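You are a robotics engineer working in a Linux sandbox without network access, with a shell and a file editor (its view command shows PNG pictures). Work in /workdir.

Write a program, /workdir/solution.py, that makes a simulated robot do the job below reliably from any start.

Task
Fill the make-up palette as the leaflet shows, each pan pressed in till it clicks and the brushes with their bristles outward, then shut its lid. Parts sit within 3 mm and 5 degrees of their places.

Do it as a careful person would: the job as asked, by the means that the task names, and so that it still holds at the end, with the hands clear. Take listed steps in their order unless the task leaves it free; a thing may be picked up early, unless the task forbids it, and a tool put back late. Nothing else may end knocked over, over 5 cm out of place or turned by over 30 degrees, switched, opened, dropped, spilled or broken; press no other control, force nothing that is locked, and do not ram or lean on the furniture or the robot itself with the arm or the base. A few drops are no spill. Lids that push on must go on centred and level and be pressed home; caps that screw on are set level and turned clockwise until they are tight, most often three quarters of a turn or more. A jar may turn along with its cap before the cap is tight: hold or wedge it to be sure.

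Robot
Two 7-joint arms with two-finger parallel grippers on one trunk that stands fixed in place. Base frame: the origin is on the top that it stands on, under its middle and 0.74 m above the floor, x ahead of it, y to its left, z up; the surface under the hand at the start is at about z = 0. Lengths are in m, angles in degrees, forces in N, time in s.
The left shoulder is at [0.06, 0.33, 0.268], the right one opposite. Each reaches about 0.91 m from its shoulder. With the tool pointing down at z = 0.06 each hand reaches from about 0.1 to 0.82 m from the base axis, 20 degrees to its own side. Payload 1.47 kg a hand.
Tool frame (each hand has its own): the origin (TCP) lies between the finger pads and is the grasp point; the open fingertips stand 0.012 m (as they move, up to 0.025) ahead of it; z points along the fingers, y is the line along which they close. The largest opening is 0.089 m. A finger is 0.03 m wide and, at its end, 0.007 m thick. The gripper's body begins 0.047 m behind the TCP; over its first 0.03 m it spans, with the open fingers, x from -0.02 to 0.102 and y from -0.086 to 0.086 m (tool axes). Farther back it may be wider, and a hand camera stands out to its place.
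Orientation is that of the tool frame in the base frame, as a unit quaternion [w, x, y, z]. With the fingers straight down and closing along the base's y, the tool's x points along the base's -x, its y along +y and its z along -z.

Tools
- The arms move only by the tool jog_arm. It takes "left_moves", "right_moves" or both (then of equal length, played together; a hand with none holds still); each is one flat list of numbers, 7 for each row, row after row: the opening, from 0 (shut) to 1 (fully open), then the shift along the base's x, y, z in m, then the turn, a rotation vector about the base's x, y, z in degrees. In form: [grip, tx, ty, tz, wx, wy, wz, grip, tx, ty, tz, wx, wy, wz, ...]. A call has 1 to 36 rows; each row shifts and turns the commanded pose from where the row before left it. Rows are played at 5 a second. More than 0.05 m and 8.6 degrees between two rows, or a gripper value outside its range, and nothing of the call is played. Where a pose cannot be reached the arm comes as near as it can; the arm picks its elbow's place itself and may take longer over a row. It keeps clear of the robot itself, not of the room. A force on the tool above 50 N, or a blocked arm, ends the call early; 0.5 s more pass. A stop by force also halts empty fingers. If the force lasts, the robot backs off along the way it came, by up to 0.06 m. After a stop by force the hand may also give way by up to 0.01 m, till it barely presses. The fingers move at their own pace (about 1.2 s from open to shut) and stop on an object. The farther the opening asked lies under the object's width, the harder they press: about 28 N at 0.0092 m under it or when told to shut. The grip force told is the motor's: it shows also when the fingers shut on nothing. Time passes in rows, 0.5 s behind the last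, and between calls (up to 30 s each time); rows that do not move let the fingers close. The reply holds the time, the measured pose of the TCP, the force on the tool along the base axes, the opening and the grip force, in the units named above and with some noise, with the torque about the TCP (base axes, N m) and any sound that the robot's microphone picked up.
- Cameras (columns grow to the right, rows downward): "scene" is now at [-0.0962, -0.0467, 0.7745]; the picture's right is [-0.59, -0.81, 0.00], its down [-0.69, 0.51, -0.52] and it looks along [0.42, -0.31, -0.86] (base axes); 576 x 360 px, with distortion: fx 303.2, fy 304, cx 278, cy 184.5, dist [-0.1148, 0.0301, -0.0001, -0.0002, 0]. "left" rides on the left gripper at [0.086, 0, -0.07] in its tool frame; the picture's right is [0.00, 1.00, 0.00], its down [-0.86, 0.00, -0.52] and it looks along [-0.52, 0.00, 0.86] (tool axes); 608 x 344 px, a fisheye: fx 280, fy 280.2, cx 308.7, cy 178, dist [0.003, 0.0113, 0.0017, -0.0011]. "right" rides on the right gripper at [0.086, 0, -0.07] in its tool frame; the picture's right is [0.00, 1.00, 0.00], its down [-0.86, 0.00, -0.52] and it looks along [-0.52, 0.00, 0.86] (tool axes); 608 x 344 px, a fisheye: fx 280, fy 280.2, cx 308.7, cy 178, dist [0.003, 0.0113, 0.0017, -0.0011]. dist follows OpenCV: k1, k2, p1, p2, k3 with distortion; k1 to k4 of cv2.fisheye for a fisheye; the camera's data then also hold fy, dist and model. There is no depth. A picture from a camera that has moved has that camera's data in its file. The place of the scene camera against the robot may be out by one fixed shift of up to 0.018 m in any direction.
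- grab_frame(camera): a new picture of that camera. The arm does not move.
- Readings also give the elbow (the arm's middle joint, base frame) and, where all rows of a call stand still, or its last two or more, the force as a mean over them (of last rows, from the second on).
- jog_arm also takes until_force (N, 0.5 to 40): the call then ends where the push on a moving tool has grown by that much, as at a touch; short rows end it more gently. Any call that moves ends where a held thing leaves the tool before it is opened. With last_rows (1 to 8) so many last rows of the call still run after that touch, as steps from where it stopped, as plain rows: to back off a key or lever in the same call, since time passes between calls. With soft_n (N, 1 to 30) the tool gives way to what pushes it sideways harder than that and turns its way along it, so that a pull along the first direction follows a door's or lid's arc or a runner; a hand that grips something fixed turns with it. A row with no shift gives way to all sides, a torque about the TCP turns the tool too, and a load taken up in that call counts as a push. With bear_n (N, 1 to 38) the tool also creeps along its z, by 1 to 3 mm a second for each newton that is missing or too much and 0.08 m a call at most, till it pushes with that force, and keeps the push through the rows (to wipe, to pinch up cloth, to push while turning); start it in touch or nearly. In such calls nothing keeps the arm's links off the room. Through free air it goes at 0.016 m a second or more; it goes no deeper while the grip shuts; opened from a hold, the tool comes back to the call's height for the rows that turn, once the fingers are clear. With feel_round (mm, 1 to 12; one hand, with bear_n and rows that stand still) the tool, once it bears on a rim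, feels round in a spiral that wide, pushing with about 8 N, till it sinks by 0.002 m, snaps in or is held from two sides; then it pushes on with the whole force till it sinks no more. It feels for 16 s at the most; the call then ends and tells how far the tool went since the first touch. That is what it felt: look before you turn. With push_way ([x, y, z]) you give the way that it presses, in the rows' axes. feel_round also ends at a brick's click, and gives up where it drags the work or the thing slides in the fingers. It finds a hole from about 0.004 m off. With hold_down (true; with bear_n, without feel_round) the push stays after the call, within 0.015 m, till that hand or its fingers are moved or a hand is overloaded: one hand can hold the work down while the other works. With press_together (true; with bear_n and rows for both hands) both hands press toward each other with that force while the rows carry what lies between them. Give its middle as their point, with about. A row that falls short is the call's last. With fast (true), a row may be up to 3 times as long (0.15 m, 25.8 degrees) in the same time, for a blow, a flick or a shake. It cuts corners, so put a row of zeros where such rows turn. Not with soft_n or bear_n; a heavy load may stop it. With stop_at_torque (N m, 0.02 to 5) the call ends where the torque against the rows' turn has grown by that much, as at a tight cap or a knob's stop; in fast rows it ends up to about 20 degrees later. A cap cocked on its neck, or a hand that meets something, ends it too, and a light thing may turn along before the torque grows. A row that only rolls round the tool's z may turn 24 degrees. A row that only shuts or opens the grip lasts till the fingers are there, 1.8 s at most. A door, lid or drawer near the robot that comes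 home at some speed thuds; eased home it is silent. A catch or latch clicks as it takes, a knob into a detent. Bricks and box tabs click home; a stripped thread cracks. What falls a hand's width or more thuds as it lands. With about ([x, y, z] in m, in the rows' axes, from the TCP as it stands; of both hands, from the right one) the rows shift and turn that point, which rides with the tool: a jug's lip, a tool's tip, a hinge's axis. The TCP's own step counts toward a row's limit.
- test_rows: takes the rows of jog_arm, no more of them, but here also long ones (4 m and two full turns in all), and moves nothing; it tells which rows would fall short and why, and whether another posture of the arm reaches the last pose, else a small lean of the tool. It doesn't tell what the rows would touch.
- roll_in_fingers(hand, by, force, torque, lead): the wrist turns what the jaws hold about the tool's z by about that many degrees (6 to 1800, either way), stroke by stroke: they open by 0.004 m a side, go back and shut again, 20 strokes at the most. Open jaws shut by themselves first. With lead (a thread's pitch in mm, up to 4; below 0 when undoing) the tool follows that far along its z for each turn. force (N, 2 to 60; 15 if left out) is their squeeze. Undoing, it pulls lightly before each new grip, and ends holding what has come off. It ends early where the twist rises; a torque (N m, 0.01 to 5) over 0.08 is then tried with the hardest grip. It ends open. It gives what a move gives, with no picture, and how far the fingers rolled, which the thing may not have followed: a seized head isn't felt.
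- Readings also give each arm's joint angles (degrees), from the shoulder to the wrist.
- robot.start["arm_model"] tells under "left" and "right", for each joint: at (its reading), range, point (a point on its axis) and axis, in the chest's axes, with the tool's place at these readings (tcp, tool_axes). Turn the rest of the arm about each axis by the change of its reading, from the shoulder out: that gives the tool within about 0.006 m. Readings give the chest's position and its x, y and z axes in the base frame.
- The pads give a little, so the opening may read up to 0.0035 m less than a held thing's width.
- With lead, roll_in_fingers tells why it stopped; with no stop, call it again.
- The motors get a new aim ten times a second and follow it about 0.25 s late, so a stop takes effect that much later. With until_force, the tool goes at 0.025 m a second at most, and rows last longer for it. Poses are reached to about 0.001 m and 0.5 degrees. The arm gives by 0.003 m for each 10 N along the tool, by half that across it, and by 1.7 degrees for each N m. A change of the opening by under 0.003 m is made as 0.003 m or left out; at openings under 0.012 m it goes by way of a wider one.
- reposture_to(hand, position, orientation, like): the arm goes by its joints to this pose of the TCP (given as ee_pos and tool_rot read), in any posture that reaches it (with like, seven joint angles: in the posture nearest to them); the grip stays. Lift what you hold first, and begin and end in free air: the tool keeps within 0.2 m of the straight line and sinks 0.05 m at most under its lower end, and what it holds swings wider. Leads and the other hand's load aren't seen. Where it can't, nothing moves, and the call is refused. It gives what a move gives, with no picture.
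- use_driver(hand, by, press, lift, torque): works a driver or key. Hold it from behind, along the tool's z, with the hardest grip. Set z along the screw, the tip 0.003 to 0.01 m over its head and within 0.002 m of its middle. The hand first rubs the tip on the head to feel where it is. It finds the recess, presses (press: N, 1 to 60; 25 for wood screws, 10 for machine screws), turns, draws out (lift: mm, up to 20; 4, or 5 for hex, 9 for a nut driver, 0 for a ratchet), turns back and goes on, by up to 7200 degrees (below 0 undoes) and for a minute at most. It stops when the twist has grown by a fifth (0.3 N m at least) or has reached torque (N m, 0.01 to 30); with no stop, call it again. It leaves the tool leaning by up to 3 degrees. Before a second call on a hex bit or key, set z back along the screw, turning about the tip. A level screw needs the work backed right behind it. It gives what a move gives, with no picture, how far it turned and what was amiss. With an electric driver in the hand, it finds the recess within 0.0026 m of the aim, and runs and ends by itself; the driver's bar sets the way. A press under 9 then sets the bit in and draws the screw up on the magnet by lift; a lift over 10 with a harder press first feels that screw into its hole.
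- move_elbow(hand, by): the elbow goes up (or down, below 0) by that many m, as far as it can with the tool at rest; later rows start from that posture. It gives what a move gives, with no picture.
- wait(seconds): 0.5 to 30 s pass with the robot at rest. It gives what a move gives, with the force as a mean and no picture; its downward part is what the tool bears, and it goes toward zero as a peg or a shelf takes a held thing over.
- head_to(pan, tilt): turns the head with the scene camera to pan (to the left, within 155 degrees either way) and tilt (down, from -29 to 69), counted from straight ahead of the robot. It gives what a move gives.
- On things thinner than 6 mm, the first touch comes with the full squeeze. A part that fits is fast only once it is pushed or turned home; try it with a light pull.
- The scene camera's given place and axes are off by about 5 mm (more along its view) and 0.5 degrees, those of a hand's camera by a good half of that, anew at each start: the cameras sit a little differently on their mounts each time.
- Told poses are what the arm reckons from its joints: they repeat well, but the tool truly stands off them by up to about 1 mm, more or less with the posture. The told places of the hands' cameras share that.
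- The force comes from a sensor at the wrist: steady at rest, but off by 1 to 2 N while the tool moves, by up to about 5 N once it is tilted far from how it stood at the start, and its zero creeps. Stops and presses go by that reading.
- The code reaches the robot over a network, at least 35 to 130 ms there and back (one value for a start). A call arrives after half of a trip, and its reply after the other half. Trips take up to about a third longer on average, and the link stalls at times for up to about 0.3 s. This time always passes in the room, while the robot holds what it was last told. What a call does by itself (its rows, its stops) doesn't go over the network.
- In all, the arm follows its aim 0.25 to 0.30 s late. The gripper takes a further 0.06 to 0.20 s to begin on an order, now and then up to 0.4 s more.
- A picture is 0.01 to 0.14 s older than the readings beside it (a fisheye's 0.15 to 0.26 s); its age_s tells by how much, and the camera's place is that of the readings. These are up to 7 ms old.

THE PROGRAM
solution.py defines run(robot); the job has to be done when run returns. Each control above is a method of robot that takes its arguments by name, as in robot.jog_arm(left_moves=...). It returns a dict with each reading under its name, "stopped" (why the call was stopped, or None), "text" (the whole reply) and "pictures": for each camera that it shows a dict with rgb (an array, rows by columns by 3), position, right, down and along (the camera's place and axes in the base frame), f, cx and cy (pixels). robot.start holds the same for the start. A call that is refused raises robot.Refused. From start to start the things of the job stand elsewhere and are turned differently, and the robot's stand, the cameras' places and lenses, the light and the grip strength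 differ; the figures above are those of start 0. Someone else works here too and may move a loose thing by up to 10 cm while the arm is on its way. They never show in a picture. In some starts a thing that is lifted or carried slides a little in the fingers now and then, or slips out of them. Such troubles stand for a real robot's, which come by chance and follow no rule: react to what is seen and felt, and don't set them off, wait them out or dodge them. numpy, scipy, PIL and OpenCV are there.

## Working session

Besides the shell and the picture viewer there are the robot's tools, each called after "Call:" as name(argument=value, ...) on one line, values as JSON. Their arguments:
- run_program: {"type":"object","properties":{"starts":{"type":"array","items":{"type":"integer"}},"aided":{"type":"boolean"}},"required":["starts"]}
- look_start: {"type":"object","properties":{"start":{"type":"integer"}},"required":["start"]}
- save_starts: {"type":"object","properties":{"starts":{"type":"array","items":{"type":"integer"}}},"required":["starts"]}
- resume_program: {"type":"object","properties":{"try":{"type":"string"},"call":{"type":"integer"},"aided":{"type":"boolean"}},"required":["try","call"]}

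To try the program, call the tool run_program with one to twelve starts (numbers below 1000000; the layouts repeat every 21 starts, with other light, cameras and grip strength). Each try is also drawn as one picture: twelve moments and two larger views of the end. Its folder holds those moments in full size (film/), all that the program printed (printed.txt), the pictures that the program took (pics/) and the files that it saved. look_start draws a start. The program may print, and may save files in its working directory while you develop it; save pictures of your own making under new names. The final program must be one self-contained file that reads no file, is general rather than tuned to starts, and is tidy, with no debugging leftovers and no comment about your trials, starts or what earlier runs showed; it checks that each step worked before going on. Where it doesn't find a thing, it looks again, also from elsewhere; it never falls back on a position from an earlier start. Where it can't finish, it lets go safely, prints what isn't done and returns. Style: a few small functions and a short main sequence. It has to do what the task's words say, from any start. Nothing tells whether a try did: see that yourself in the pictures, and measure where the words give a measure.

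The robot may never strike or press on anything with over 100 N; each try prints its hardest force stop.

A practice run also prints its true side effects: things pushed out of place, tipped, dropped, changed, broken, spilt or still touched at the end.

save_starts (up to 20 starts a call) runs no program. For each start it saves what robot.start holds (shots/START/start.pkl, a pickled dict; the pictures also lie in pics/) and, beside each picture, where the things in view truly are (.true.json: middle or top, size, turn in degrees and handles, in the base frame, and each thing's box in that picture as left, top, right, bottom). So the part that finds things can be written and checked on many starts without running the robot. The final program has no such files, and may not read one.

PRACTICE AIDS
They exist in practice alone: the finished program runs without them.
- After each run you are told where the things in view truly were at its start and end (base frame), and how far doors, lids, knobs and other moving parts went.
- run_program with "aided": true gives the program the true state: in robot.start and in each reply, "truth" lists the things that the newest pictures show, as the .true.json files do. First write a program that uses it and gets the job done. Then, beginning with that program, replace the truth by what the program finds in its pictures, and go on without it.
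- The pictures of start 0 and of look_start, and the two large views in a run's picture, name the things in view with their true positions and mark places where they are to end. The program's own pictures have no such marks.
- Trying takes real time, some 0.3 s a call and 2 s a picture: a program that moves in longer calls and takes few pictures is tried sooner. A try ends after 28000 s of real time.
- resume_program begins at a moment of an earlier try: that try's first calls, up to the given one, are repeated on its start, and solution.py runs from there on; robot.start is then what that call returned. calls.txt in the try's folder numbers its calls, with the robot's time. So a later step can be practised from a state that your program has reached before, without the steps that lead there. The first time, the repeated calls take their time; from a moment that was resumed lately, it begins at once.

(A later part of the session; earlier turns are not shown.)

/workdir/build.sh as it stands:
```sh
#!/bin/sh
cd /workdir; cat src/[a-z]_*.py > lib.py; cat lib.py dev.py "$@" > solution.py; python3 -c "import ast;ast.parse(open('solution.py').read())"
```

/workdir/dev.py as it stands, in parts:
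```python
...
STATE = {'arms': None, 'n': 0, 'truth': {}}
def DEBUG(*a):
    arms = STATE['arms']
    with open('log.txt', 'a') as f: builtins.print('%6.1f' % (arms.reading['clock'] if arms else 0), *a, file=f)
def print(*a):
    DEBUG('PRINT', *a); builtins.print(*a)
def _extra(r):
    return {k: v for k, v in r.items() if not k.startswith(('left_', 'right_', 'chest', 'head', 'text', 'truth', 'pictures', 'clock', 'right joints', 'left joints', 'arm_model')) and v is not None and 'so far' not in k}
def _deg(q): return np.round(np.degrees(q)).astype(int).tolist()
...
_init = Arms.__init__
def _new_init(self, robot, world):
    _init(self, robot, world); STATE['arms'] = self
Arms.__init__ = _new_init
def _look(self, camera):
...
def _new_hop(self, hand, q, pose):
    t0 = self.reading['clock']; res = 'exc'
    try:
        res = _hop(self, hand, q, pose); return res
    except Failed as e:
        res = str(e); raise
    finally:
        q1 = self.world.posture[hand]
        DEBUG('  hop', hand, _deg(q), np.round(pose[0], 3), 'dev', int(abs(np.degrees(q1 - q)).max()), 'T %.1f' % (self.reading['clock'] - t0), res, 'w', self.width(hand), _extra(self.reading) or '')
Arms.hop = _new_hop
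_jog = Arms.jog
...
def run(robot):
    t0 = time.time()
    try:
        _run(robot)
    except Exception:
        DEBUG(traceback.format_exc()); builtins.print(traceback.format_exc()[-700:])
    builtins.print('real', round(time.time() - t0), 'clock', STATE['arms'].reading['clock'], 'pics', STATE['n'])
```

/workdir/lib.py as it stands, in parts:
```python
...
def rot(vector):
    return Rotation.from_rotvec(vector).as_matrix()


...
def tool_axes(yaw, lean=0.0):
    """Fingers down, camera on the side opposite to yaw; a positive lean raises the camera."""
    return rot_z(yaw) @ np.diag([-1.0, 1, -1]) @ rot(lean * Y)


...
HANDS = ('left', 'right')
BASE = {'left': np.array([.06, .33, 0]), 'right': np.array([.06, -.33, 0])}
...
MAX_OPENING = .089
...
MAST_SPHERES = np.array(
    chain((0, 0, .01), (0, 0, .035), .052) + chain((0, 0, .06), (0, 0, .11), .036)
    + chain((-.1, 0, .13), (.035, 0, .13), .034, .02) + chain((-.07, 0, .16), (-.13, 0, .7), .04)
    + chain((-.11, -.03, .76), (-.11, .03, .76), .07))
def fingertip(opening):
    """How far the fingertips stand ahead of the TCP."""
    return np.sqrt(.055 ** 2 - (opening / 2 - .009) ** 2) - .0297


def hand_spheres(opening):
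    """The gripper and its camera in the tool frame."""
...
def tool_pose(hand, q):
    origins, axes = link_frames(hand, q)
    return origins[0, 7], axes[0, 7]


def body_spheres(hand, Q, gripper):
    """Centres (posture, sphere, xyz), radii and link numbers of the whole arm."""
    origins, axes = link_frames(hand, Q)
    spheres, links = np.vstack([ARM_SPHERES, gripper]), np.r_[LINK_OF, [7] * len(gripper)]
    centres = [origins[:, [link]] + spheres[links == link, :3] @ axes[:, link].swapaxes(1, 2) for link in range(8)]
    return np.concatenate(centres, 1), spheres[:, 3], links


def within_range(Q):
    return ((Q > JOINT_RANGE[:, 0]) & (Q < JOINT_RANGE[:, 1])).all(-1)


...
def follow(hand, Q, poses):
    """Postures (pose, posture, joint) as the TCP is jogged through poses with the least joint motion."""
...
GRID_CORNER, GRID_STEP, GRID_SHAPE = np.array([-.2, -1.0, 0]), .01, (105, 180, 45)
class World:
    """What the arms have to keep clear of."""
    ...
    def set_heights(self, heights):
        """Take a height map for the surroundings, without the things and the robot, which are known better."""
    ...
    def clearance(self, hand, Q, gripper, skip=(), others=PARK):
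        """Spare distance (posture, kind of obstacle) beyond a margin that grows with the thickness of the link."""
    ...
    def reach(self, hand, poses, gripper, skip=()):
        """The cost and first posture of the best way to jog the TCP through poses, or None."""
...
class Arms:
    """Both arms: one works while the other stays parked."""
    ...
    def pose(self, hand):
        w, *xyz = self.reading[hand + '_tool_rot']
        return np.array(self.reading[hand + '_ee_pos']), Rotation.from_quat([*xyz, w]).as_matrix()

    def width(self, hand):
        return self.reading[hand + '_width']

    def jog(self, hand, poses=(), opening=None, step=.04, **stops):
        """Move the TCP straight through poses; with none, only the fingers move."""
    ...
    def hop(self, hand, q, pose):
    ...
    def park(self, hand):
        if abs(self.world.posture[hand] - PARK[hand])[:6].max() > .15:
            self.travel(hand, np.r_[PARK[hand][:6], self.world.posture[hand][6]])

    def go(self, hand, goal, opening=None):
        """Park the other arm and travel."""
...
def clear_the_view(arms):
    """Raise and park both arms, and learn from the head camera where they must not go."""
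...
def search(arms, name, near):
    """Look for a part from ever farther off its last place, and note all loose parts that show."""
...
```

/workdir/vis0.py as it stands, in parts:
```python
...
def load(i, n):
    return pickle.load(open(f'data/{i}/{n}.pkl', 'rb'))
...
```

```bash
cd /workdir && python3 - <<'EOF'
import re
s=open('dev.py').read()
s=s.replace("    DEBUG('PRINT', *a); builtins.print(*a)\n","    DEBUG('PRINT', *a); STATE.setdefault('prints', []).append(' '.join(map(str, a)))\n")
s=s.replace("    builtins.print('real', round","    P = STATE.get('prints', ['']); builtins.print(len(P) - 1, 'mishaps;', P[-1][:200])\n    builtins.print('real', round")
s=s.replace("""        q1 = self.world.posture[hand]
        DEBUG('  hop', hand, _deg(q),""","""        q1 = self.world.posture[hand]
        if abs(q1 - q).max() > .2: DEBUG('  strayed to', _deg(q1), STATE.pop('refusal', ''))
        DEBUG('  hop', hand, _deg(q),""")
s=s.replace("""    _init(self, robot, world); STATE['arms'] = self
""","""    _init(self, _Robot(robot), world); STATE['arms'] = self
class _Robot:
    def __init__(self, robot): self.r = robot
    def __getattr__(self, name):
        f = getattr(self.r, name)
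        if name in ('Refused', 'start'): return f
        def g(**k):
            try: return f(**k)
            except self.r.Refused as e:
                STATE['refusal'] = str(e); DEBUG('REFUSED', name, str(e)[:300]); raise
        return g
""")
open('dev.py','w').write(s)
EOF
cat > x_probe.py <<'EOF'

def _run(robot):
    world = World(); arms = Arms(robot, world); clear_the_view(arms)
    world.wall += .03
    rng = np.random.default_rng(int(abs(robot.start['left_ee_pos'][0] * 1e4))); out = []; t0 = time.time()
    for k in range(16):
        hand = HANDS[k // 8]; s = 1 if hand == 'left' else -1
        for _ in range(200):
            p = np.array([rng.uniform(.1, .45), rng.uniform(-.35, .35), rng.uniform(.17, .25)]); R = tool_axes(rng.uniform(0, 6.3), rng.uniform(-.3, .8))
            way = world.reach(hand, [(p, R)], hand_spheres(.04))
            if way and way[0] < 3 and world.clearance(hand, way[1][None], hand_spheres(.09)).min() > .035: break
        try: arms.go(hand, way[1], rng.choice([.038, .038, .05, .02]))
        except Failed as e: print(e); continue
        p0, R0 = arms.pose(hand); q0 = world.posture[hand].copy(); n = 0
        for _ in range(600):
            if n >= 45: break
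            centre = [BASE[hand], BASE[HANDS[hand == 'left']], np.zeros(3), BASE[hand]][rng.integers(4)]
            a = rng.uniform(-2.2, 2.2); d = np.array([np.cos(a), np.sin(a), 0]); z = rng.choice([.03, .03, .06, .1, .2])
            yaw0 = np.arctan2(R0[1, 1], R0[0, 1]) - np.pi / 2
            R = tool_axes(yaw0 + rng.uniform(-2.5, 2.5), np.radians(rng.choice([-30, -15, 0, 0, 15, 30, 45, 55, 65])))
            pa, pb = centre + .24 * d + z * Z, centre + .04 * d + z * Z
            turn = Rotation.from_matrix(R @ R0.T).as_rotvec()
            poses = [(p0 + (pa - p0) * t, rot(turn * t) @ R0) for t in np.arange(1, 17) / 16] + [(pa + (pb - pa) * t, R) for t in np.arange(1, 21) / 20]
            track = follow(hand, q0[None], poses)[:, 0]
            c = world.clearance(hand, track, hand_spheres(arms.width(hand)), (), world.posture)[:, 4]
            first = np.argmax(c < -.015)
            if not (c < -.015).any() or not within_range(track[:first + 1]).all() or abs(np.diff(track[:first + 2], axis=0)).max() > .35 or (first < 17 and rng.random() < .8): continue
            g = arms.opening[hand] / MAX_OPENING
            rows = [g, *((pa - p0) / 16), *(np.degrees(turn) / 16)] * 16 + [g, *((pb - pa) / 20), 0, 0, 0] * 20
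            try: r = robot.test_rows(**{hand + '_moves': [float(v) for v in rows]})
            except robot.Refused as e: DEBUG('refused', e); continue
            n += 1; out.append((hand, dict(world.posture), arms.width(hand), poses, r['text']))
            if len(out) < 4: DEBUG(r)
        pickle.dump(out, open('probes.pkl', 'wb')); DEBUG('probes', len(out), time.time() - t0)
        if time.time() - t0 > 420: break
EOF
./build.sh x_probe.py; python3 - <<'EOF'
from lib import *
w=World()
def raw(hand,q,width):
    c,r,l=body_spheres(hand,q[None],hand_spheres(width)); c=c[0]
    D=cdist(c,c)-r[:,None]-r[None]
    out={}
    for a in range(8):
        for b in range(a+2,8):
            out[a,b]=D[l==a][:,l==b].min()
    m=(cdist(c,MAST_SPHERES[:,:3])-MAST_SPHERES[:,3]-r[:,None])[l>=2].min()
    return {k:round(v*1e3) for k,v in out.items() if v<.05}, round(m*1e3), np.round((c[:,1]-r)[l>=1].min(),3)
for a,b in (([100,9,-81,30,15,81,90],[67,-8,-26,23,20,70,22]),([33,-22,-4,21,-2,43,-62],[28,-21,3,57,8,91,-153]),([17,-58,-45,6,105,-36,-86],[33,-42,-21,13,47,10,-61])):
    print()
    for q in np.linspace(a,b,5): print(q, raw('right',np.radians(q),.03))
EOF
```

```text
[100.   9. -81.  30.  15.  81.  90.] ({(0, 2): -2, (2, 4): 31}, 239, np.float64(-0.399))
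[ 91.75   4.75 -67.25  28.25  16.25  78.25  73.  ] ({(0, 2): -2, (2, 4): 31}, 208, np.float64(-0.397))
[ 83.5   0.5 -53.5  26.5  17.5  75.5  56. ] ({(0, 2): -2, (2, 4): 31}, 173, np.float64(-0.412))
[ 75.25  -3.75 -39.75  24.75  18.75  72.75  39.  ] ({(0, 2): -2, (2, 4): 31}, 145, np.float64(-0.425))
[ 67.  -8. -26.  23.  20.  70.  22.] ({(0, 2): -2, (2, 4): 31}, 117, np.float64(-0.436))

[ 33. -22.  -4.  21.  -2.  43. -62.] ({(0, 2): -2, (2, 4): 31}, 190, np.float64(-0.477))
[ 31.75 -21.75  -2.25  30.     0.5   55.   -84.75] ({(0, 2): -2, (2, 4): 31}, 189, np.float64(-0.474))
[  30.5  -21.5   -0.5   39.     3.    67.  -107.5] ({(0, 2): -2, (2, 4): 31}, 189, np.float64(-0.47))
[  29.25  -21.25    1.25   48.      5.5    79.   -130.25] ({(0, 2): -2, (2, 4): 31}, 189, np.float64(-0.467))
[  28.  -21.    3.   57.    8.   91. -153.] ({(0, 2): -2, (2, 4): 31}, 189, np.float64(-0.464))

[ 17. -58. -45.   6. 105. -36. -86.] ({(0, 2): -2, (1, 5): -2, (1, 6): 42, (2, 4): 31, (2, 5): 35}, 189, np.float64(-0.593))
[ 21.   -54.   -39.     7.75  90.5  -24.5  -79.75] ({(0, 2): -2, (1, 5): 3, (2, 4): 31, (2, 5): 42}, 188, np.float64(-0.565))
[ 25.  -50.  -33.    9.5  76.  -13.  -73.5] ({(0, 2): -2, (1, 5): 15, (2, 4): 31}, 188, np.float64(-0.552))
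[ 29.   -46.   -27.    11.25  61.5   -1.5  -67.25] ({(0, 2): -2, (1, 5): 31, (2, 4): 31}, 189, np.float64(-0.552))
[ 33. -42. -21.  13.  47.  10. -61.] ({(0, 2): -2, (2, 4): 31}, 190, np.float64(-0.547))
```

Call:
run_program(starts=[0,13], aided=true)

```text
start 0: the program ran to its end; ended at 76 s after 162 calls; force stops 0; side effects: none; picture: runs/021_start0/film.png
truly, at the start (base frame, m): make-up palette middle [0.279, -0.269, 0.007], turned -84.0 degrees; pink eye brush middle [0.391, -0.011, 0.005], turned -121.0 degrees; white eye brush middle [0.328, -0.606, 0.005], turned 36.0 degrees; champagne eye shadow pan middle [0.342, -0.495, 0.006], turned 13.0 degrees; gilt eye shadow pan middle [0.041, -0.136, 0.006], turned -178.0 degrees; copper eye shadow pan middle [0.161, -0.374, 0.006], turned -166.0 degrees; cocoa eye shadow pan middle [0.168, 0.064, 0.006], turned 139.0 degrees; plum eye shadow pan middle [0.283, 0.048, 0.006], turned 149.0 degrees; frost eye shadow pan middle [0.05, -0.451, 0.006], turned -108.0 degrees; slate eye shadow pan middle [0.389, -0.102, 0.006], turned 6.0 degrees; moss eye shadow pan middle [0.41, -0.532, 0.006], turned -177.0 degrees; lagoon eye shadow pan middle [0.22, -0.524, 0.006], turned 28.0 degrees; navy eye shadow pan middle [0.11, -0.191, 0.006], turned 138.0 degrees; petal blush pan middle [0.141, -0.597, 0.006], turned -133.0 degrees; poppy blush pan middle [0.144, -0.003, 0.006], turned -153.0 degrees; header card middle [0.401, 0.175, 0.104], turned -90.0 degrees
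truly, at the end (base frame, m): make-up palette middle [0.279, -0.269, 0.007], turned -84.0 degrees; pink eye brush middle [0.391, -0.011, 0.005], turned -121.0 degrees; white eye brush middle [0.328, -0.606, 0.005], turned 36.0 degrees; champagne eye shadow pan middle [0.342, -0.495, 0.006], turned 13.0 degrees; gilt eye shadow pan middle [0.041, -0.136, 0.006], turned -178.0 degrees; copper eye shadow pan middle [0.161, -0.374, 0.006], turned -166.0 degrees; cocoa eye shadow pan middle [0.168, 0.064, 0.006], turned 139.0 degrees; plum eye shadow pan middle [0.283, 0.048, 0.006], turned 149.0 degrees; frost eye shadow pan middle [0.05, -0.451, 0.006], turned -108.0 degrees; slate eye shadow pan middle [0.389, -0.102, 0.006], turned 6.0 degrees; moss eye shadow pan middle [0.41, -0.532, 0.006], turned -177.0 degrees; lagoon eye shadow pan middle [0.22, -0.524, 0.006], turned 28.0 degrees; navy eye shadow pan middle [0.11, -0.191, 0.006], turned 138.0 degrees; poppy blush pan middle [0.144, -0.003, 0.006], turned -153.0 degrees; make-up palette lid middle [0.408, -0.256, 0.052], turned to 140.0 degrees (shut 0.0, open 140.0); header card middle [0.401, 0.175, 0.104], turned -90.0 degrees
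truly, parts that move: make-up palette lid turns from 0 (shut) to 140 (open) degrees: 140 at the start, 140 to 140 on the way, 140 at the end
Traceback (most recent call last):
  File "solution.py", line 1400, in run
    _run(robot)
    ~~~~^^^^^^^
  File "solution.py", line 1416, in _run
    try: arms.go(hand, way[1], rng.choice([.038, .038, .05, .02]))
                       ~~~^^^
TypeError: 'NoneType' object is not subscriptable

0 mishaps; the left arm found no way
real 245 clock 63.0 pics 5

start 13: the program ran to its end; ended at 102 s after 343 calls; force stops 0; side effects: none; picture: runs/021_start13/film.png
truly, at the start (base frame, m): make-up palette middle [0.286, -0.197, 0.007], turned -84.0 degrees; pink eye brush middle [0.327, 0.021, 0.005], turned -175.0 degrees; white eye brush middle [0.306, -0.509, 0.005], turned -99.0 degrees; champagne eye shadow pan middle [0.329, -0.414, 0.006], turned 114.0 degrees; gilt eye shadow pan middle [0.115, 0.166, 0.006], turned -108.0 degrees; copper eye shadow pan middle [0.061, -0.195, 0.006], turned 111.0 degrees; cocoa eye shadow pan middle [0.481, 0.015, 0.006], turned 5.0 degrees; plum eye shadow pan middle [0.172, 0.098, 0.006], turned 85.0 degrees; frost eye shadow pan middle [0.245, -0.504, 0.006], turned -111.0 degrees; slate eye shadow pan middle [0.059, -0.083, 0.006], turned -105.0 degrees; moss eye shadow pan middle [0.455, -0.359, 0.006], turned -104.0 degrees; lagoon eye shadow pan middle [0.161, -0.368, 0.006], turned 31.0 degrees; navy eye shadow pan middle [0.17, -0.184, 0.006], turned 148.0 degrees; petal blush pan middle [0.158, -0.528, 0.006], turned 70.0 degrees; poppy blush pan middle [0.24, 0.061, 0.006], turned -179.0 degrees; make-up palette lid middle [0.415, -0.185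, 0.052], turned to 140.0 degrees (shut 0.0, open 140.0)
truly, at the end (base frame, m): make-up palette middle [0.286, -0.197, 0.007], turned -84.0 degrees; pink eye brush middle [0.327, 0.021, 0.005], turned -175.0 degrees; white eye brush middle [0.306, -0.509, 0.005], turned -99.0 degrees; champagne eye shadow pan middle [0.329, -0.414, 0.006], turned 114.0 degrees; gilt eye shadow pan middle [0.115, 0.166, 0.006], turned -108.0 degrees; copper eye shadow pan middle [0.061, -0.195, 0.006], turned 111.0 degrees; cocoa eye shadow pan middle [0.481, 0.015, 0.006], turned 5.0 degrees; plum eye shadow pan middle [0.172, 0.098, 0.006], turned 85.0 degrees; frost eye shadow pan middle [0.245, -0.504, 0.006], turned -111.0 degrees; slate eye shadow pan middle [0.059, -0.083, 0.006], turned -105.0 degrees; moss eye shadow pan middle [0.455, -0.359, 0.006], turned -104.0 degrees; lagoon eye shadow pan middle [0.161, -0.368, 0.006], turned 31.0 degrees; navy eye shadow pan middle [0.17, -0.184, 0.006], turned 148.0 degrees; poppy blush pan middle [0.24, 0.061, 0.006], turned -179.0 degrees; header card middle [0.401, 0.275, 0.104], turned -90.0 degrees; stepped side panel middle [0.294, 0.235, 0.058], turned -90.0 degrees
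truly, parts that move: make-up palette lid turns from 0 (shut) to 140 (open) degrees: 140 at the start, 140 to 140 on the way, 140 at the end
0 mishaps; 
real 490 clock 94.2 pics 5
```

```bash
cd /workdir && grep -v "  hop" runs/021_start13/log.txt | cut -c1-700 | sed -n 6,22p; grep -h "REFUSED\|strayed" runs/021_start*/log.txt | cut -c1-400; python3 - <<'EOF'
import pickle,re,collections
P=pickle.load(open('runs/021_start13/probes.pkl','rb'))+pickle.load(open('runs/021_start0/probes.pkl','rb'))
print(len(P))
C=collections.Counter()
for p in P:
    for m in re.findall(r'row \d+: ([^;]*);',p[4])[:1]: C[re.sub(r'\d+','N',m)]+=1
print(C)
for p in P[5:400:80]: print(p[4][:600],'\n')
EOF
```

```text
  20.5   jog left 0 0.038 {} p [0.2399, 0.6413, 0.4214] off  F [0.3, 0.0, 0.0] w 0.0376 
  27.6 {'stopped': None, 'text': "left hand would fall short: row 15, 16, 29, 30, 31, 32, 33, 34, 35, 36 (row 15: the arm would meet the robot's body; short by 0.027 m and 3.0 degrees; no clear posture reaches the last pose from here)", 'left hand would fall short': "row 15, 16, 29, 30, 31, 32, 33, 34, 35, 36 (row 15: the arm would meet the robot's body; short by 0.027 m and 3.0 degrees; no clear posture reaches the last pose from here)", 'truth': [{'name': 'make-up palette', 'centre': [0.286, -0.197, 0.007], 'size': [0.244, 0.136, 0.013], 'yaw': -84.0, 'tilt': 0, 'foot_top_z': [0.0, 0.013]}, {'name': 'pink eye brush', 'centre': [0.327, 0.021, 0.005], 'size': [0.1, 0.01, 0.01], 'yaw': -175.0
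  27.6 {'stopped': None, 'text': "left hand would fall short: row 23, 24, 25, 26, 27, 28, 29, 30, 31, 32, 33, 34, 35, 36 (row 23: the arm would meet the robot's body; short by 0.009 m and 0.0 degrees; no clear posture reaches the last pose from here)", 'left hand would fall short': "row 23, 24, 25, 26, 27, 28, 29, 30, 31, 32, 33, 34, 35, 36 (row 23: the arm would meet the robot's body; short by 0.009 m and 0.0 degrees; no clear posture reaches the last pose from here)", 'truth': [{'name': 'make-up palette', 'centre': [0.286, -0.197, 0.007], 'size': [0.244, 0.136, 0.013], 'yaw': -84.0, 'tilt': 0, 'foot_top_z': [0.0, 0.013]}, {'name': 'pink eye brush', 'centre': [0.327, 0.021, 0.005], 'size': 
  27.6 {'stopped': None, 'text': "left hand would fall short: row 24, 25, 26, 27, 28, 29, 30, 31, 32, 33, 34, 35, 36 (row 24: the arm would meet the robot's body; short by 0.008 m and 0.0 degrees; no clear posture reaches the last pose from here)", 'left hand would fall short': "row 24, 25, 26, 27, 28, 29, 30, 31, 32, 33, 34, 35, 36 (row 24: the arm would meet the robot's body; short by 0.008 m and 0.0 degrees; no clear posture reaches the last pose from here)", 'truth': [{'name': 'make-up palette', 'centre': [0.286, -0.197, 0.007], 'size': [0.244, 0.136, 0.013], 'yaw': -84.0, 'tilt': 0, 'foot_top_z': [0.0, 0.013]}, {'name': 'pink eye brush', 'centre': [0.327, 0.021, 0.005], 'size': [0.1, 0.
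  27.6 probes 45 68.94794416427612
  43.0   jog left 0 0.05 {} p [0.3844, -0.1266, 0.2253] off  F [0.2, 0.7, 0.3] w 0.0496 
  43.0 probes 90 148.8268175125122
  53.9   jog left 0 0.038 {} p [0.3844, -0.1266, 0.2253] off  F [0.0, 0.6, 0.4] w 0.0376 
  55.5 probes 135 216.12673950195312
  64.1 probes 180 275.39344811439514
  75.5 probes 225 344.0406103134155
  84.7 probes 270 400.0095670223236
  92.1   jog left 0 0.02 {} p [0.4017, -0.0298, 0.1787] off  F [0.1, -0.3, 0.0] w 0.0196 
  94.2 probes 315 463.45683097839355
  26.8 REFUSED reposture_to it found no way there; nothing moved
  26.8   strayed to [20, -64, -26, 47, -26, 107, -50] it found no way there; nothing moved
  26.8 REFUSED reposture_to it found no way there; nothing moved
  26.8   strayed to [20, -64, -26, 47, -26, 107, -50] it found no way there; nothing moved
  26.8 REFUSED reposture_to it found no way there; nothing moved
  26.8   strayed to [20, -64, -26, 47, -26, 107, -50] it found no way there; nothing moved
450
Counter({"the arm would meet the robot's body": 331, 'the arm would meet the other arm': 104, 'joint N, N at its end (N is at the shoulder)': 8, 'the arm is stretched': 2, 'joint N, N, N at its end (N is at the shoulder)': 1})
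left hand would fall short: row 31, 32, 33, 34, 35, 36 (row 31: the arm would meet the robot's body; short by 0.01 m and 0.0 degrees; no clear posture reaches the last pose from here) 

left hand would fall short: row 18, 26, 27, 28, 29, 30, 31, 32, 33, 34, 35, 36 (row 18: the arm would meet the robot's body; short by 0.008 m and 0.0 degrees; no clear posture reaches the last pose from here) 

left hand would fall short: row 28, 29, 30, 31, 32, 33, 34, 35, 36 (row 28: the arm would meet the robot's body; short by 0.004 m and 0.0 degrees; no clear posture reaches the last pose from here) 

left hand would fall short: row 10, 11, 12, 13, 14, 15, 16 (row 10: the arm would meet the robot's body; short by 0.045 m and 8.0 degrees; no clear posture reaches the last pose from here) 

left hand would fall short: row 11, 12, 13, 14, 15, 16, 18, 19, 20, 21, 22, 23, 24, 25, 26, 27, 28, 29, 30, 31, 32, 33, 34, 35, 36 (row 11: the arm would meet the robot's body; short by 0.033 m and 2.0 degrees; no clear posture reaches the last pose from here) 
```

```bash
cd /workdir && cat > t20.py <<'EOF'
import pickle,re,collections,glob
from lib import *
P=[p for f in sorted(glob.glob('runs/02[1-9]_start*/probes.pkl')) for p in pickle.load(open(f,'rb'))]
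S=[]  # (hand, q, other q, width, label, why)
for hand,post,width,poses,text in P:
    track=follow(hand,post[hand][None],poses)[:,0]
    m=re.search(r'fall short: row ([\d, ]+) \(row (\d+): ([^;]*); short by ([\d.]+) m and ([\d.]+)',text)
    first=int(m[2])-1 if m else 36
    other=post[HANDS[hand=='left']]
    for k in range(first): S.append((hand,track[k],other,width,0,''))
    if m and 'meet' in m[3] and first>0: S.append((hand,track[first],other,width,1,m[3][-9:],float(m[4]),np.linalg.norm(poses[first][0]-poses[first-1][0]),track[first-1]))
pickle.dump(S,open('probe_samples.pkl','wb'))
def pairs(hand,q,other,width):
    c,r,l=body_spheres(hand,q[None],hand_spheres(width)); c=c[0]
    oc,orad,ol=body_spheres(HANDS[hand=='left'],other[None],hand_spheres(.089)); oc=oc[0]
    out={}
    D=cdist(c,c)-r[:,None]-r[None]
    for a in range(8):
        for b in range(a+3,8):
            d=D[l==a][:,l==b]; i,j=np.unravel_index(d.argmin(),d.shape); out['own',a,b]=(d.min(),c[l==b][j],j)
    D=cdist(oc,c)-orad[:,None]-r[None]
    for a in range(8):
        for b in range(2,8):
            d=D[ol==a][:,l==b]; i,j=np.unravel_index(d.argmin(),d.shape); out['oth',a,b]=(d.min(),c[l==b][j],j)
    D=cdist(MAST_SPHERES[:,:3],c)-MAST_SPHERES[:,3:]-r[None]
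    for b in range(2,8):
        d=D[:,l==b]; i,j=np.unravel_index(d.argmin(),d.shape); out['mast',0,b]=(d.min(),c[l==b][j],j)
    return out
if __name__=='__main__':
    B=collections.defaultdict(list); F=collections.defaultdict(list)
    for s in S:
        o=pairs(*s[:4])
        if s[4]:
            k=min(o,key=lambda k:o[k][0]); o0=pairs(s[0],s[8],s[2],s[3])
            B[k].append((round(o[k][0]*1e3),round(o0[k][0]*1e3),s[5],round(o[k][1][2],2),o[k][2]))
        else:
            for k,v in o.items():
                if v[0]<.05: F[k].append(round(v[0]*1e3))
    for k in sorted(set(B)|set(F)):
        b=np.array([x[0] for x in B[k]]); f=np.array(F[k])
        print(k,'blocked',len(b),np.percentile(b,[0,10,50,90,100]).round() if len(b) else '',collections.Counter(x[2] for x in B[k]).most_common(2),'free',len(f),np.percentile(f,[0,1,5]).round() if len(f) else '')
EOF
python3 t20.py
```

```text
('mast', 0, 3) blocked 4 [-29. -22.   0.   9.  11.] [("ot's body", 4)] free 2696 [-34. -29. -20.]
('mast', 0, 4) blocked 128 [-82. -70. -37.  -3.  23.] [("ot's body", 80), ('other arm', 48)] free 5277 [-86. -78. -67.]
('mast', 0, 5) blocked 62 [-76. -71. -58. -27.  -8.] [("ot's body", 49), ('other arm', 13)] free 1517 [-80. -73. -67.]
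('mast', 0, 6) blocked 15 [-68. -64. -39.  -3.  25.] [("ot's body", 15)] free 564 [-52. -38. -22.]
('mast', 0, 7) blocked 47 [-45. -37. -13.  -2.  23.] [("ot's body", 47)] free 988 [-44. -35. -24.]
('oth', 0, 5) blocked 0  [] free 42 [16. 20. 29.]
('oth', 0, 6) blocked 0  [] free 23 [22. 24. 33.]
('oth', 0, 7) blocked 20 [-6. -1.  9. 14. 17.] [("ot's body", 20)] free 363 [-3.  1. 11.]
('oth', 1, 5) blocked 2 [-74. -68. -42. -17. -11.] [('other arm', 1), ("ot's body", 1)] free 404 [-69. -58. -37.]
('oth', 1, 6) blocked 0  [] free 257 [-20. -15.  -4.]
('oth', 1, 7) blocked 9 [-28. -20.  -6.   0.   2.] [('other arm', 9)] free 384 [-6.  1.  7.]
('oth', 2, 4) blocked 0  [] free 64 [21. 23. 25.]
('oth', 2, 5) blocked 25 [-84. -75. -55. -34. -16.] [('other arm', 21), ("ot's body", 4)] free 672 [-75. -63. -49.]
('oth', 2, 6) blocked 1 [-74. -74. -74. -74. -74.] [('other arm', 1)] free 456 [-43. -28. -14.]
('oth', 2, 7) blocked 12 [-18. -16.  -6.   7.  11.] [('other arm', 11), ("ot's body", 1)] free 420 [-10.  -4.   5.]
('oth', 3, 5) blocked 0  [] free 25 [12. 12. 14.]
('oth', 3, 6) blocked 0  [] free 3 [30. 30. 31.]
('own', 0, 3) blocked 0  [] free 35 [ 8.  8. 10.]
('own', 0, 5) blocked 0  [] free 2 [42. 42. 42.]
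('own', 0, 6) blocked 0  [] free 24 [-8. -8. -4.]
('own', 0, 7) blocked 23 [-6. -0. 12. 21. 28.] [("ot's body", 23)] free 238 [ 1.  5. 16.]
('own', 1, 5) blocked 0  [] free 41 [-9. -1. 13.]
('own', 1, 6) blocked 40 [-56.  -7.  19.  40.  57.] [("ot's body", 40)] free 179 [-39. -18.  14.]
('own', 1, 7) blocked 47 [-38. -15.  -4.   9.  25.] [("ot's body", 47)] free 392 [-11.  -3.   4.]
('own', 2, 5) blocked 0  [] free 59 [12. 20. 27.]
('own', 2, 6) blocked 0  [] free 11 [-2.  0.  8.]
('own', 2, 7) blocked 0  [] free 56 [15. 16. 24.]
('own', 4, 7) blocked 0  [] free 2 [44. 44. 44.]
```

```bash
cd /workdir && cat > t21.py <<'EOF'
from t20 import *
rows=[]
for s in S:
    if not s[4]: continue
    o=pairs(*s[:4]); o0=pairs(s[0],s[8],s[2],s[3])
    frac=min(s[6]/max(s[7],1e-6),1)
    others=min(v[0] for k,v in o.items() if k[2]!=7)
    for k in (('own',0,7),('oth',0,7),('own',1,7),('mast',0,7),('oth',1,7),('oth',2,7)):
        rest=min(v[0] for kk,v in o.items() if kk!=k and not (kk[0]==k[0]!='mast' and kk[2]==7))
        if o[k][0]<.035 and rest>.035 and s[7]<.011 and o[k][0]==min(v[0] for v in o.values()):
            g=hand_spheres(s[3])[o[k][2]]; c=o[k][1]; b=BASE[s[0]] if k[0]=='own' else BASE[HANDS[s[0]=='left']] if k[0]=='oth' else np.zeros(3)
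            rows.append((k,round((o[k][0]*(1-frac)+o0[k][0]*frac)*1e3),round(o0[k][0]*1e3),'z %.3f'%c[2],'az %d'%np.degrees(np.arctan2(*(c-b)[1::-1])),np.round(g*1e3).astype(int).tolist()))
for r in sorted(rows,key=lambda r:(r[0],r[3])): print(*r)
EOF
python3 t21.py
```

```text
('mast', 0, 7) -3 0 z 0.017 az 46 [-12, 13, 22, 4]
('mast', 0, 7) 4 4 z 0.028 az 30 [12, -22, 21, 4]
('mast', 0, 7) 7 9 z 0.047 az -13 [-10, 24, 7, 6]
('mast', 0, 7) 6 8 z 0.048 az 26 [-12, -22, 21, 4]
('mast', 0, 7) 3 3 z 0.051 az 46 [0, -13, 22, 4]
('mast', 0, 7) 2 7 z 0.052 az -29 [0, 50, -38, 14]
('mast', 0, 7) 5 6 z 0.054 az -36 [12, 23, 21, 4]
('mast', 0, 7) -1 -1 z 0.056 az 33 [0, 44, -37, 14]
('mast', 0, 7) 2 2 z 0.058 az 16 [12, 13, 22, 4]
('mast', 0, 7) -4 -2 z 0.062 az 36 [0, 44, -37, 14]
('mast', 0, 7) -14 -14 z 0.110 az -1 [10, -24, -3, 6]
('mast', 0, 7) -14 -13 z 0.111 az 15 [10, 31, -4, 6]
('mast', 0, 7) -4 0 z 0.113 az -20 [7, 19, -12, 9]
('mast', 0, 7) -9 -3 z 0.121 az -26 [4, 23, -22, 12]
('mast', 0, 7) -8 -8 z 0.122 az -20 [4, 32, -23, 12]
('mast', 0, 7) -41 -41 z 0.133 az 10 [0, 50, -38, 14]
('mast', 0, 7) -17 -17 z 0.223 az 154 [-4, -38, -24, 12]
('oth', 0, 7) 13 13 z 0.028 az 48 [12, -22, 21, 4]
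('oth', 0, 7) 18 24 z 0.028 az 47 [12, -22, 21, 4]
('oth', 0, 7) 21 23 z 0.032 az 42 [12, -22, 21, 4]
('oth', 0, 7) 22 23 z 0.046 az 44 [0, -50, -38, 14]
('oth', 0, 7) 19 25 z 0.102 az 9 [12, 22, 21, 4]
('oth', 0, 7) 18 23 z 0.102 az 35 [12, -22, 21, 4]
('oth', 0, 7) 19 23 z 0.102 az 10 [12, 22, 21, 4]
('oth', 0, 7) 15 15 z 0.103 az 11 [12, -29, 19, 4]
('oth', 0, 7) 18 18 z 0.103 az 47 [12, 29, 19, 4]
('oth', 0, 7) 13 13 z 0.103 az 66 [12, -23, 21, 4]
('oth', 0, 7) 3 8 z 0.148 az 20 [93, 0, -83, 24]
('oth', 1, 7) 4 7 z 0.202 az 76 [12, -22, 21, 4]
('oth', 2, 7) 4 5 z 0.217 az 69 [4, -38, -24, 12]
('oth', 2, 7) -5 -5 z 0.224 az 66 [93, 0, -83, 24]
('own', 0, 7) 5 5 z 0.018 az -63 [-12, -22, 21, 4]
('own', 0, 7) 17 17 z 0.032 az 47 [12, 22, 21, 4]
('own', 0, 7) 22 25 z 0.032 az 39 [12, 22, 21, 4]
('own', 0, 7) 25 25 z 0.032 az 0 [12, -22, 21, 4]
('own', 0, 7) 24 27 z 0.032 az -30 [12, 22, 21, 4]
('own', 0, 7) 15 20 z 0.053 az -83 [12, 13, 22, 4]
('own', 0, 7) 34 38 z 0.055 az -2 [0, 45, -59, 17]
('own', 0, 7) 21 23 z 0.058 az -38 [12, 22, 21, 4]
('own', 0, 7) 34 34 z 0.062 az 64 [0, -44, -37, 14]
('own', 0, 7) 21 21 z 0.081 az 54 [0, -44, -37, 14]
('own', 0, 7) 19 19 z 0.094 az -35 [12, 22, 21, 4]
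('own', 0, 7) 19 23 z 0.125 az 56 [0, 45, -59, 17]
('own', 0, 7) 9 15 z 0.132 az -75 [0, 44, -37, 14]
('own', 0, 7) 8 8 z 0.154 az 14 [93, 0, -83, 24]
('own', 1, 7) 30 35 z 0.198 az 14 [12, -22, 21, 4]
('own', 1, 7) 12 17 z 0.202 az 40 [12, 22, 21, 4]
('own', 1, 7) 1 5 z 0.218 az 50 [93, 0, -83, 24]
('own', 1, 7) 14 18 z 0.226 az 69 [0, 44, -37, 14]
('own', 1, 7) 6 6 z 0.226 az 66 [0, -44, -37, 14]
('own', 1, 7) 10 14 z 0.232 az 65 [0, 44, -37, 14]
('own', 1, 7) 4 5 z 0.241 az -31 [0, 45, -59, 17]
('own', 1, 7) 19 19 z 0.250 az -72 [0, 36, -58, 17]
('own', 1, 7) 5 6 z 0.251 az -49 [0, 45, -59, 17]
('own', 1, 7) 18 18 z 0.251 az -30 [0, 45, -59, 17]
('own', 1, 7) 13 15 z 0.252 az -61 [0, 51, -60, 17]
('own', 1, 7) 30 31 z 0.253 az 15 [0, 35, -92, 22]
('own', 1, 7) 9 9 z 0.257 az -55 [0, 45, -59, 17]
('own', 1, 7) 6 11 z 0.257 az 14 [0, 45, -59, 17]
('own', 1, 7) 2 3 z 0.258 az -104 [0, 51, -60, 17]
('own', 1, 7) 5 5 z 0.259 az -106 [0, 45, -59, 17]
('own', 1, 7) 4 4 z 0.259 az -105 [0, -45, -59, 17]
('own', 1, 7) 22 22 z 0.259 az -96 [0, -45, -59, 17]
('own', 1, 7) 15 15 z 0.259 az -62 [0, 45, -59, 17]
('own', 1, 7) 5 5 z 0.260 az -61 [0, 51, -60, 17]
('own', 1, 7) -3 -3 z 0.260 az -43 [0, 51, -60, 17]
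('own', 1, 7) -2 -1 z 0.283 az 60 [93, 0, -83, 24]
('own', 1, 7) 1 1 z 0.283 az -114 [93, 0, -83, 24]
('own', 1, 7) 2 3 z 0.292 az -85 [0, -35, -92, 22]
('own', 1, 7) 1 1 z 0.300 az -91 [-42, 0, -100, 24]
('own', 1, 7) 14 14 z 0.300 az -24 [-42, 0, -100, 24]
('own', 1, 7) -7 -7 z 0.300 az -72 [-42, 0, -100, 24]
('own', 1, 7) 0 0 z 0.304 az 55 [93, 0, -83, 24]
('own', 1, 7) 8 8 z 0.304 az -65 [93, 0, -83, 24]
('own', 1, 7) 7 7 z 0.307 az -20 [-42, 0, -100, 24]
```

```bash
cd /workdir && cat > t22.py <<'EOF'
import re,glob,numpy as np,sys
D=[]
for f in sorted(glob.glob(sys.argv[1])):
    prev=None
    for line in open(f):
        m=re.match(r'\s*([\d.]+)\s+hop (\w+) (\[[^\]]*\]) \[([^\]]*)\] dev (\d+) T ([\d.]+) (\w+)',line)
        if m and m[7]=='True':
            q=np.array(eval(m[3])); p=np.array(m[4].split(),float)
            if prev and prev[0]==m[2]: D.append((abs(q-prev[1]),float(m[6]),np.linalg.norm(p-prev[2]),int(m[5]),f[5:-8],m[1],prev[1],q))
            prev=(m[2],q,p)
        else: prev=None
A=np.array([[d[0].max(),d[2],1] for d in D]); T=np.array([d[1] for d in D])
c=np.linalg.lstsq(A,T,rcond=None)[0]; r=T-A@c; print(len(D),c,r.std())
for i in np.argsort(-r)[:8]: print(round(r[i],1),D[i][1:])
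print('largest dev'); 
for d in sorted(D,key=lambda d:-d[3])[:8]: print(d[3:])
EOF
python3 t22.py 'runs/020_start*/log.txt'
cat > x_probe.py <<'EOF'

def _run(robot):
    world = World(); arms = Arms(robot, world); clear_the_view(arms)
    rng = np.random.default_rng(int(abs(robot.start['left_ee_pos'][0] * 1e4))); out = []; t0 = time.time()
    if world.wall < -.62:
        world.set_heights(np.where(np.indices(GRID_SHAPE[:2])[0] * GRID_STEP + GRID_CORNER[0] < .32, .03, .12))
        a, b = np.radians([[100, 9, -81, 30, 15, 81, 90], [67, -8, -26, 23, 20, 70, 22]])
        try:
            arms.go('right', a, .03); arms.jog('right'); arms.hop('right', b, tool_pose('right', b)); DEBUG('TEST', _deg(world.posture['right']))
            arms.hop('right', a, tool_pose('right', a)); DEBUG('TEST', _deg(world.posture['right'])); arms.park('right')
        except Failed as e: print(e)
    world.wall += .03
    def raw(hand, Q):
        c, r, l = body_spheres(hand, Q, hand_spheres(.04))
        D = np.linalg.norm(c[:, (l >= 4) & (l <= 6), None] - c[:, None, l <= 1], axis=-1) - r[(l >= 4) & (l <= 6), None] - r[l <= 1]
        o, orad, _ = body_spheres(HANDS[hand == 'left'], world.posture[HANDS[hand == 'left']], hand_spheres(.089))
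        F = np.vstack([np.c_[o[0], orad], MAST_SPHERES]); m = (l >= 2) & (l <= 6)
        E = np.linalg.norm(c[:, m, None] - F[:, :3], axis=-1) - F[:, 3] - r[m, None]
        return np.minimum(D.min((1, 2)), E.min((1, 2)))
    for k in range(30):
        hand = HANDS[k % 6 // 3]; centre = [BASE[hand], BASE[HANDS[hand == 'left']], [BASE[hand], np.zeros(3)][k // 6 % 2]][k % 3]; way = None
        for _ in range(300):
            a0 = rng.uniform(-2, 2); yaw0 = rng.uniform(0, 6.3)
            p = centre + rng.uniform(.18, .25) * np.array([np.cos(a0), np.sin(a0), 0]) + .17 * Z; R = tool_axes(yaw0, rng.uniform(-.3, .8))
            way = world.reach(hand, [(p, R)], hand_spheres(.04))
            if way and way[0] < 3.5 and world.clearance(hand, way[1][None], hand_spheres(.05)).min() > .025: break
            way = None
        if not way: continue
        try: arms.go(hand, way[1], rng.choice([.038, .038, .05, .018]))
        except Failed as e: print(e); continue
        p0, R0 = arms.pose(hand); q0 = world.posture[hand].copy(); n = 0
        for _ in range(120):
            if n >= 14: break
            a = a0 + rng.uniform(-.7, .7); d = np.array([np.cos(a), np.sin(a), 0]); z = rng.choice([.0055, .0055, .0055, .05])
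            R = tool_axes(yaw0 + rng.uniform(-1.2, 1.2), np.radians(rng.choice([-30, -15, 0, 15, 30, 30, 45, 45, 55, 65])))
            off = z * Z - R @ (0, 0, fingertip(arms.width(hand))); off[2] += abs(R[2, 0]) * .016
            rs = np.arange(.24, .04, -.0025); line = [(centre + r * d + off, R) for r in rs]
            turn = Rotation.from_matrix(R @ R0.T).as_rotvec()
            poses = [(p0 + (line[0][0] - p0) * t, rot(turn * t) @ R0) for t in np.arange(1, 11) / 10] + line
            track = follow(hand, q0[None], poses)[:, 0]
            c = world.clearance(hand, track, hand_spheres(arms.width(hand)), (), world.posture)[:, 4]
            last = np.argmax(c < -.015)
            if last < 42 or not within_range(track[:last + 1]).all() or abs(np.diff(track[:last + 2], axis=0)).max() > .3 or raw(hand, track[:last - 3]).min() < .012: continue
            g = arms.opening[hand] / MAX_OPENING; keep = [4, 9] + list(range(last - 31, last + 1))
            rows = []
            for (pa, Ra), (pb, Rb) in itertools.pairwise([(p0, R0)] + [poses[i] for i in keep]):
                rows += [g, *(pb - pa), *Rotation.from_matrix(Rb @ Ra.T).as_rotvec(degrees=True)]
            try: r = robot.test_rows(**{hand + '_moves': [float(v) for v in rows]})
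            except robot.Refused as e: DEBUG('refused', e); continue
            n += 1; out.append((hand, dict(world.posture), arms.width(hand), [poses[i] for i in keep], track[keep], centre, r['text']))
        pickle.dump(out, open('probes2.pkl', 'wb')); DEBUG('probes', len(out), time.time() - t0)
        if time.time() - t0 > 480: break
EOF
./build.sh x_probe.py
```

```text
170 [0.01862783 0.42952837 0.96628632] 0.3389383104887376
1.1 (4.1, np.float64(0.13174976280813563), 1, '020_start2', '233.9', array([-29,  41, -41,  89,  -2,  83, -42]), array([ -84,   46,   27,  120,    2,  118, -149]))
0.7 (2.0, np.float64(0.06000833275471), 5, '020_start0', '268.2', array([ -64,   76,  -78,  157,   59,   96, -102]), array([ -54,   79,  -79,  140,   60,   87, -107]))
0.7 (2.4, np.float64(0.3440552281247881), 4, '020_start2', '46.1', array([101, -60,   4,  65,  25, 132, 137]), array([ 68, -33, -22,  71,   4, 110, 130]))
0.6 (2.9, np.float64(0.24522642598219302), 0, '020_start2', '110.2', array([ 80,  23, -73,  37,  34,  78,  97]), array([ 76,  48, -94,  44,  56,  63, 161]))
0.6 (2.0, np.float64(0.12000000000000001), 2, '020_start2', '1173.0', array([-25,   3,   1,  66,   0,  63, -24]), array([-25,  12,   1,  56,   0,  44, -24]))
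0.6 (2.4, np.float64(0.10600943354249191), 2, '020_start2', '1228.4', array([-66,  33,  -1,  92,   2,  59,  11]), array([-70,  59,  -4, 133,   4,  74,   0]))
0.6 (2.6, np.float64(0.4580185585759599), 1, '020_start2', '1192.9', array([-25,   3,   1,  66,   0,  63, -24]), array([-69,  30,  -3,  84,   2,  54,  12]))
0.6 (1.9, np.float64(0.06001666435249464), 6, '020_start0', '297.5', array([ -63,   75,  -75,  155,   56,   94, -102]), array([ -54,   78,  -76,  139,   57,   85, -107]))
largest dev
(17, '020_start2', '126.1', array([ 73,   0, -30,  62,  12,  72,  25]), array([ 59,   0,  -2,  42,   0,  42, -35]))
(16, '020_start0', '464.5', array([  25,   14,    9,   61,   40,   74, -135]), array([ -48,   -3,   16,   31,   38,   70, -152]))
(11, '020_start0', '266.2', array([ -23,   44,  -52,  130,   39,   95, -104]), array([ -64,   76,  -78,  157,   59,   96, -102]))
(10, '020_start7', '107.5', array([-16, -10,   3,  63,   1,  74,  39]), array([-86,  -1,   2,  51,   0,  52, -64]))
(8, '020_start0', '552.9', array([-33, -12,  54,  66, 107,   9, -74]), array([-45,   0,  78,  53,  53,  31, -14]))
(7, '020_start0', '343.2', array([ -1,  20, -37,  99,  23,  97, -96]), array([  30,    0,  -18,   87,   11,   96, -101]))
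(6, '020_start0', '297.5', array([ -63,   75,  -75,  155,   56,   94, -102]), array([ -54,   78,  -76,  139,   57,   85, -107]))
(6, '020_start0', '371.9', array([ -44,   50,  -83,  129,   41,  101, -117]), array([ -53,   83,  -90,  139,   72,   90, -110]))
```

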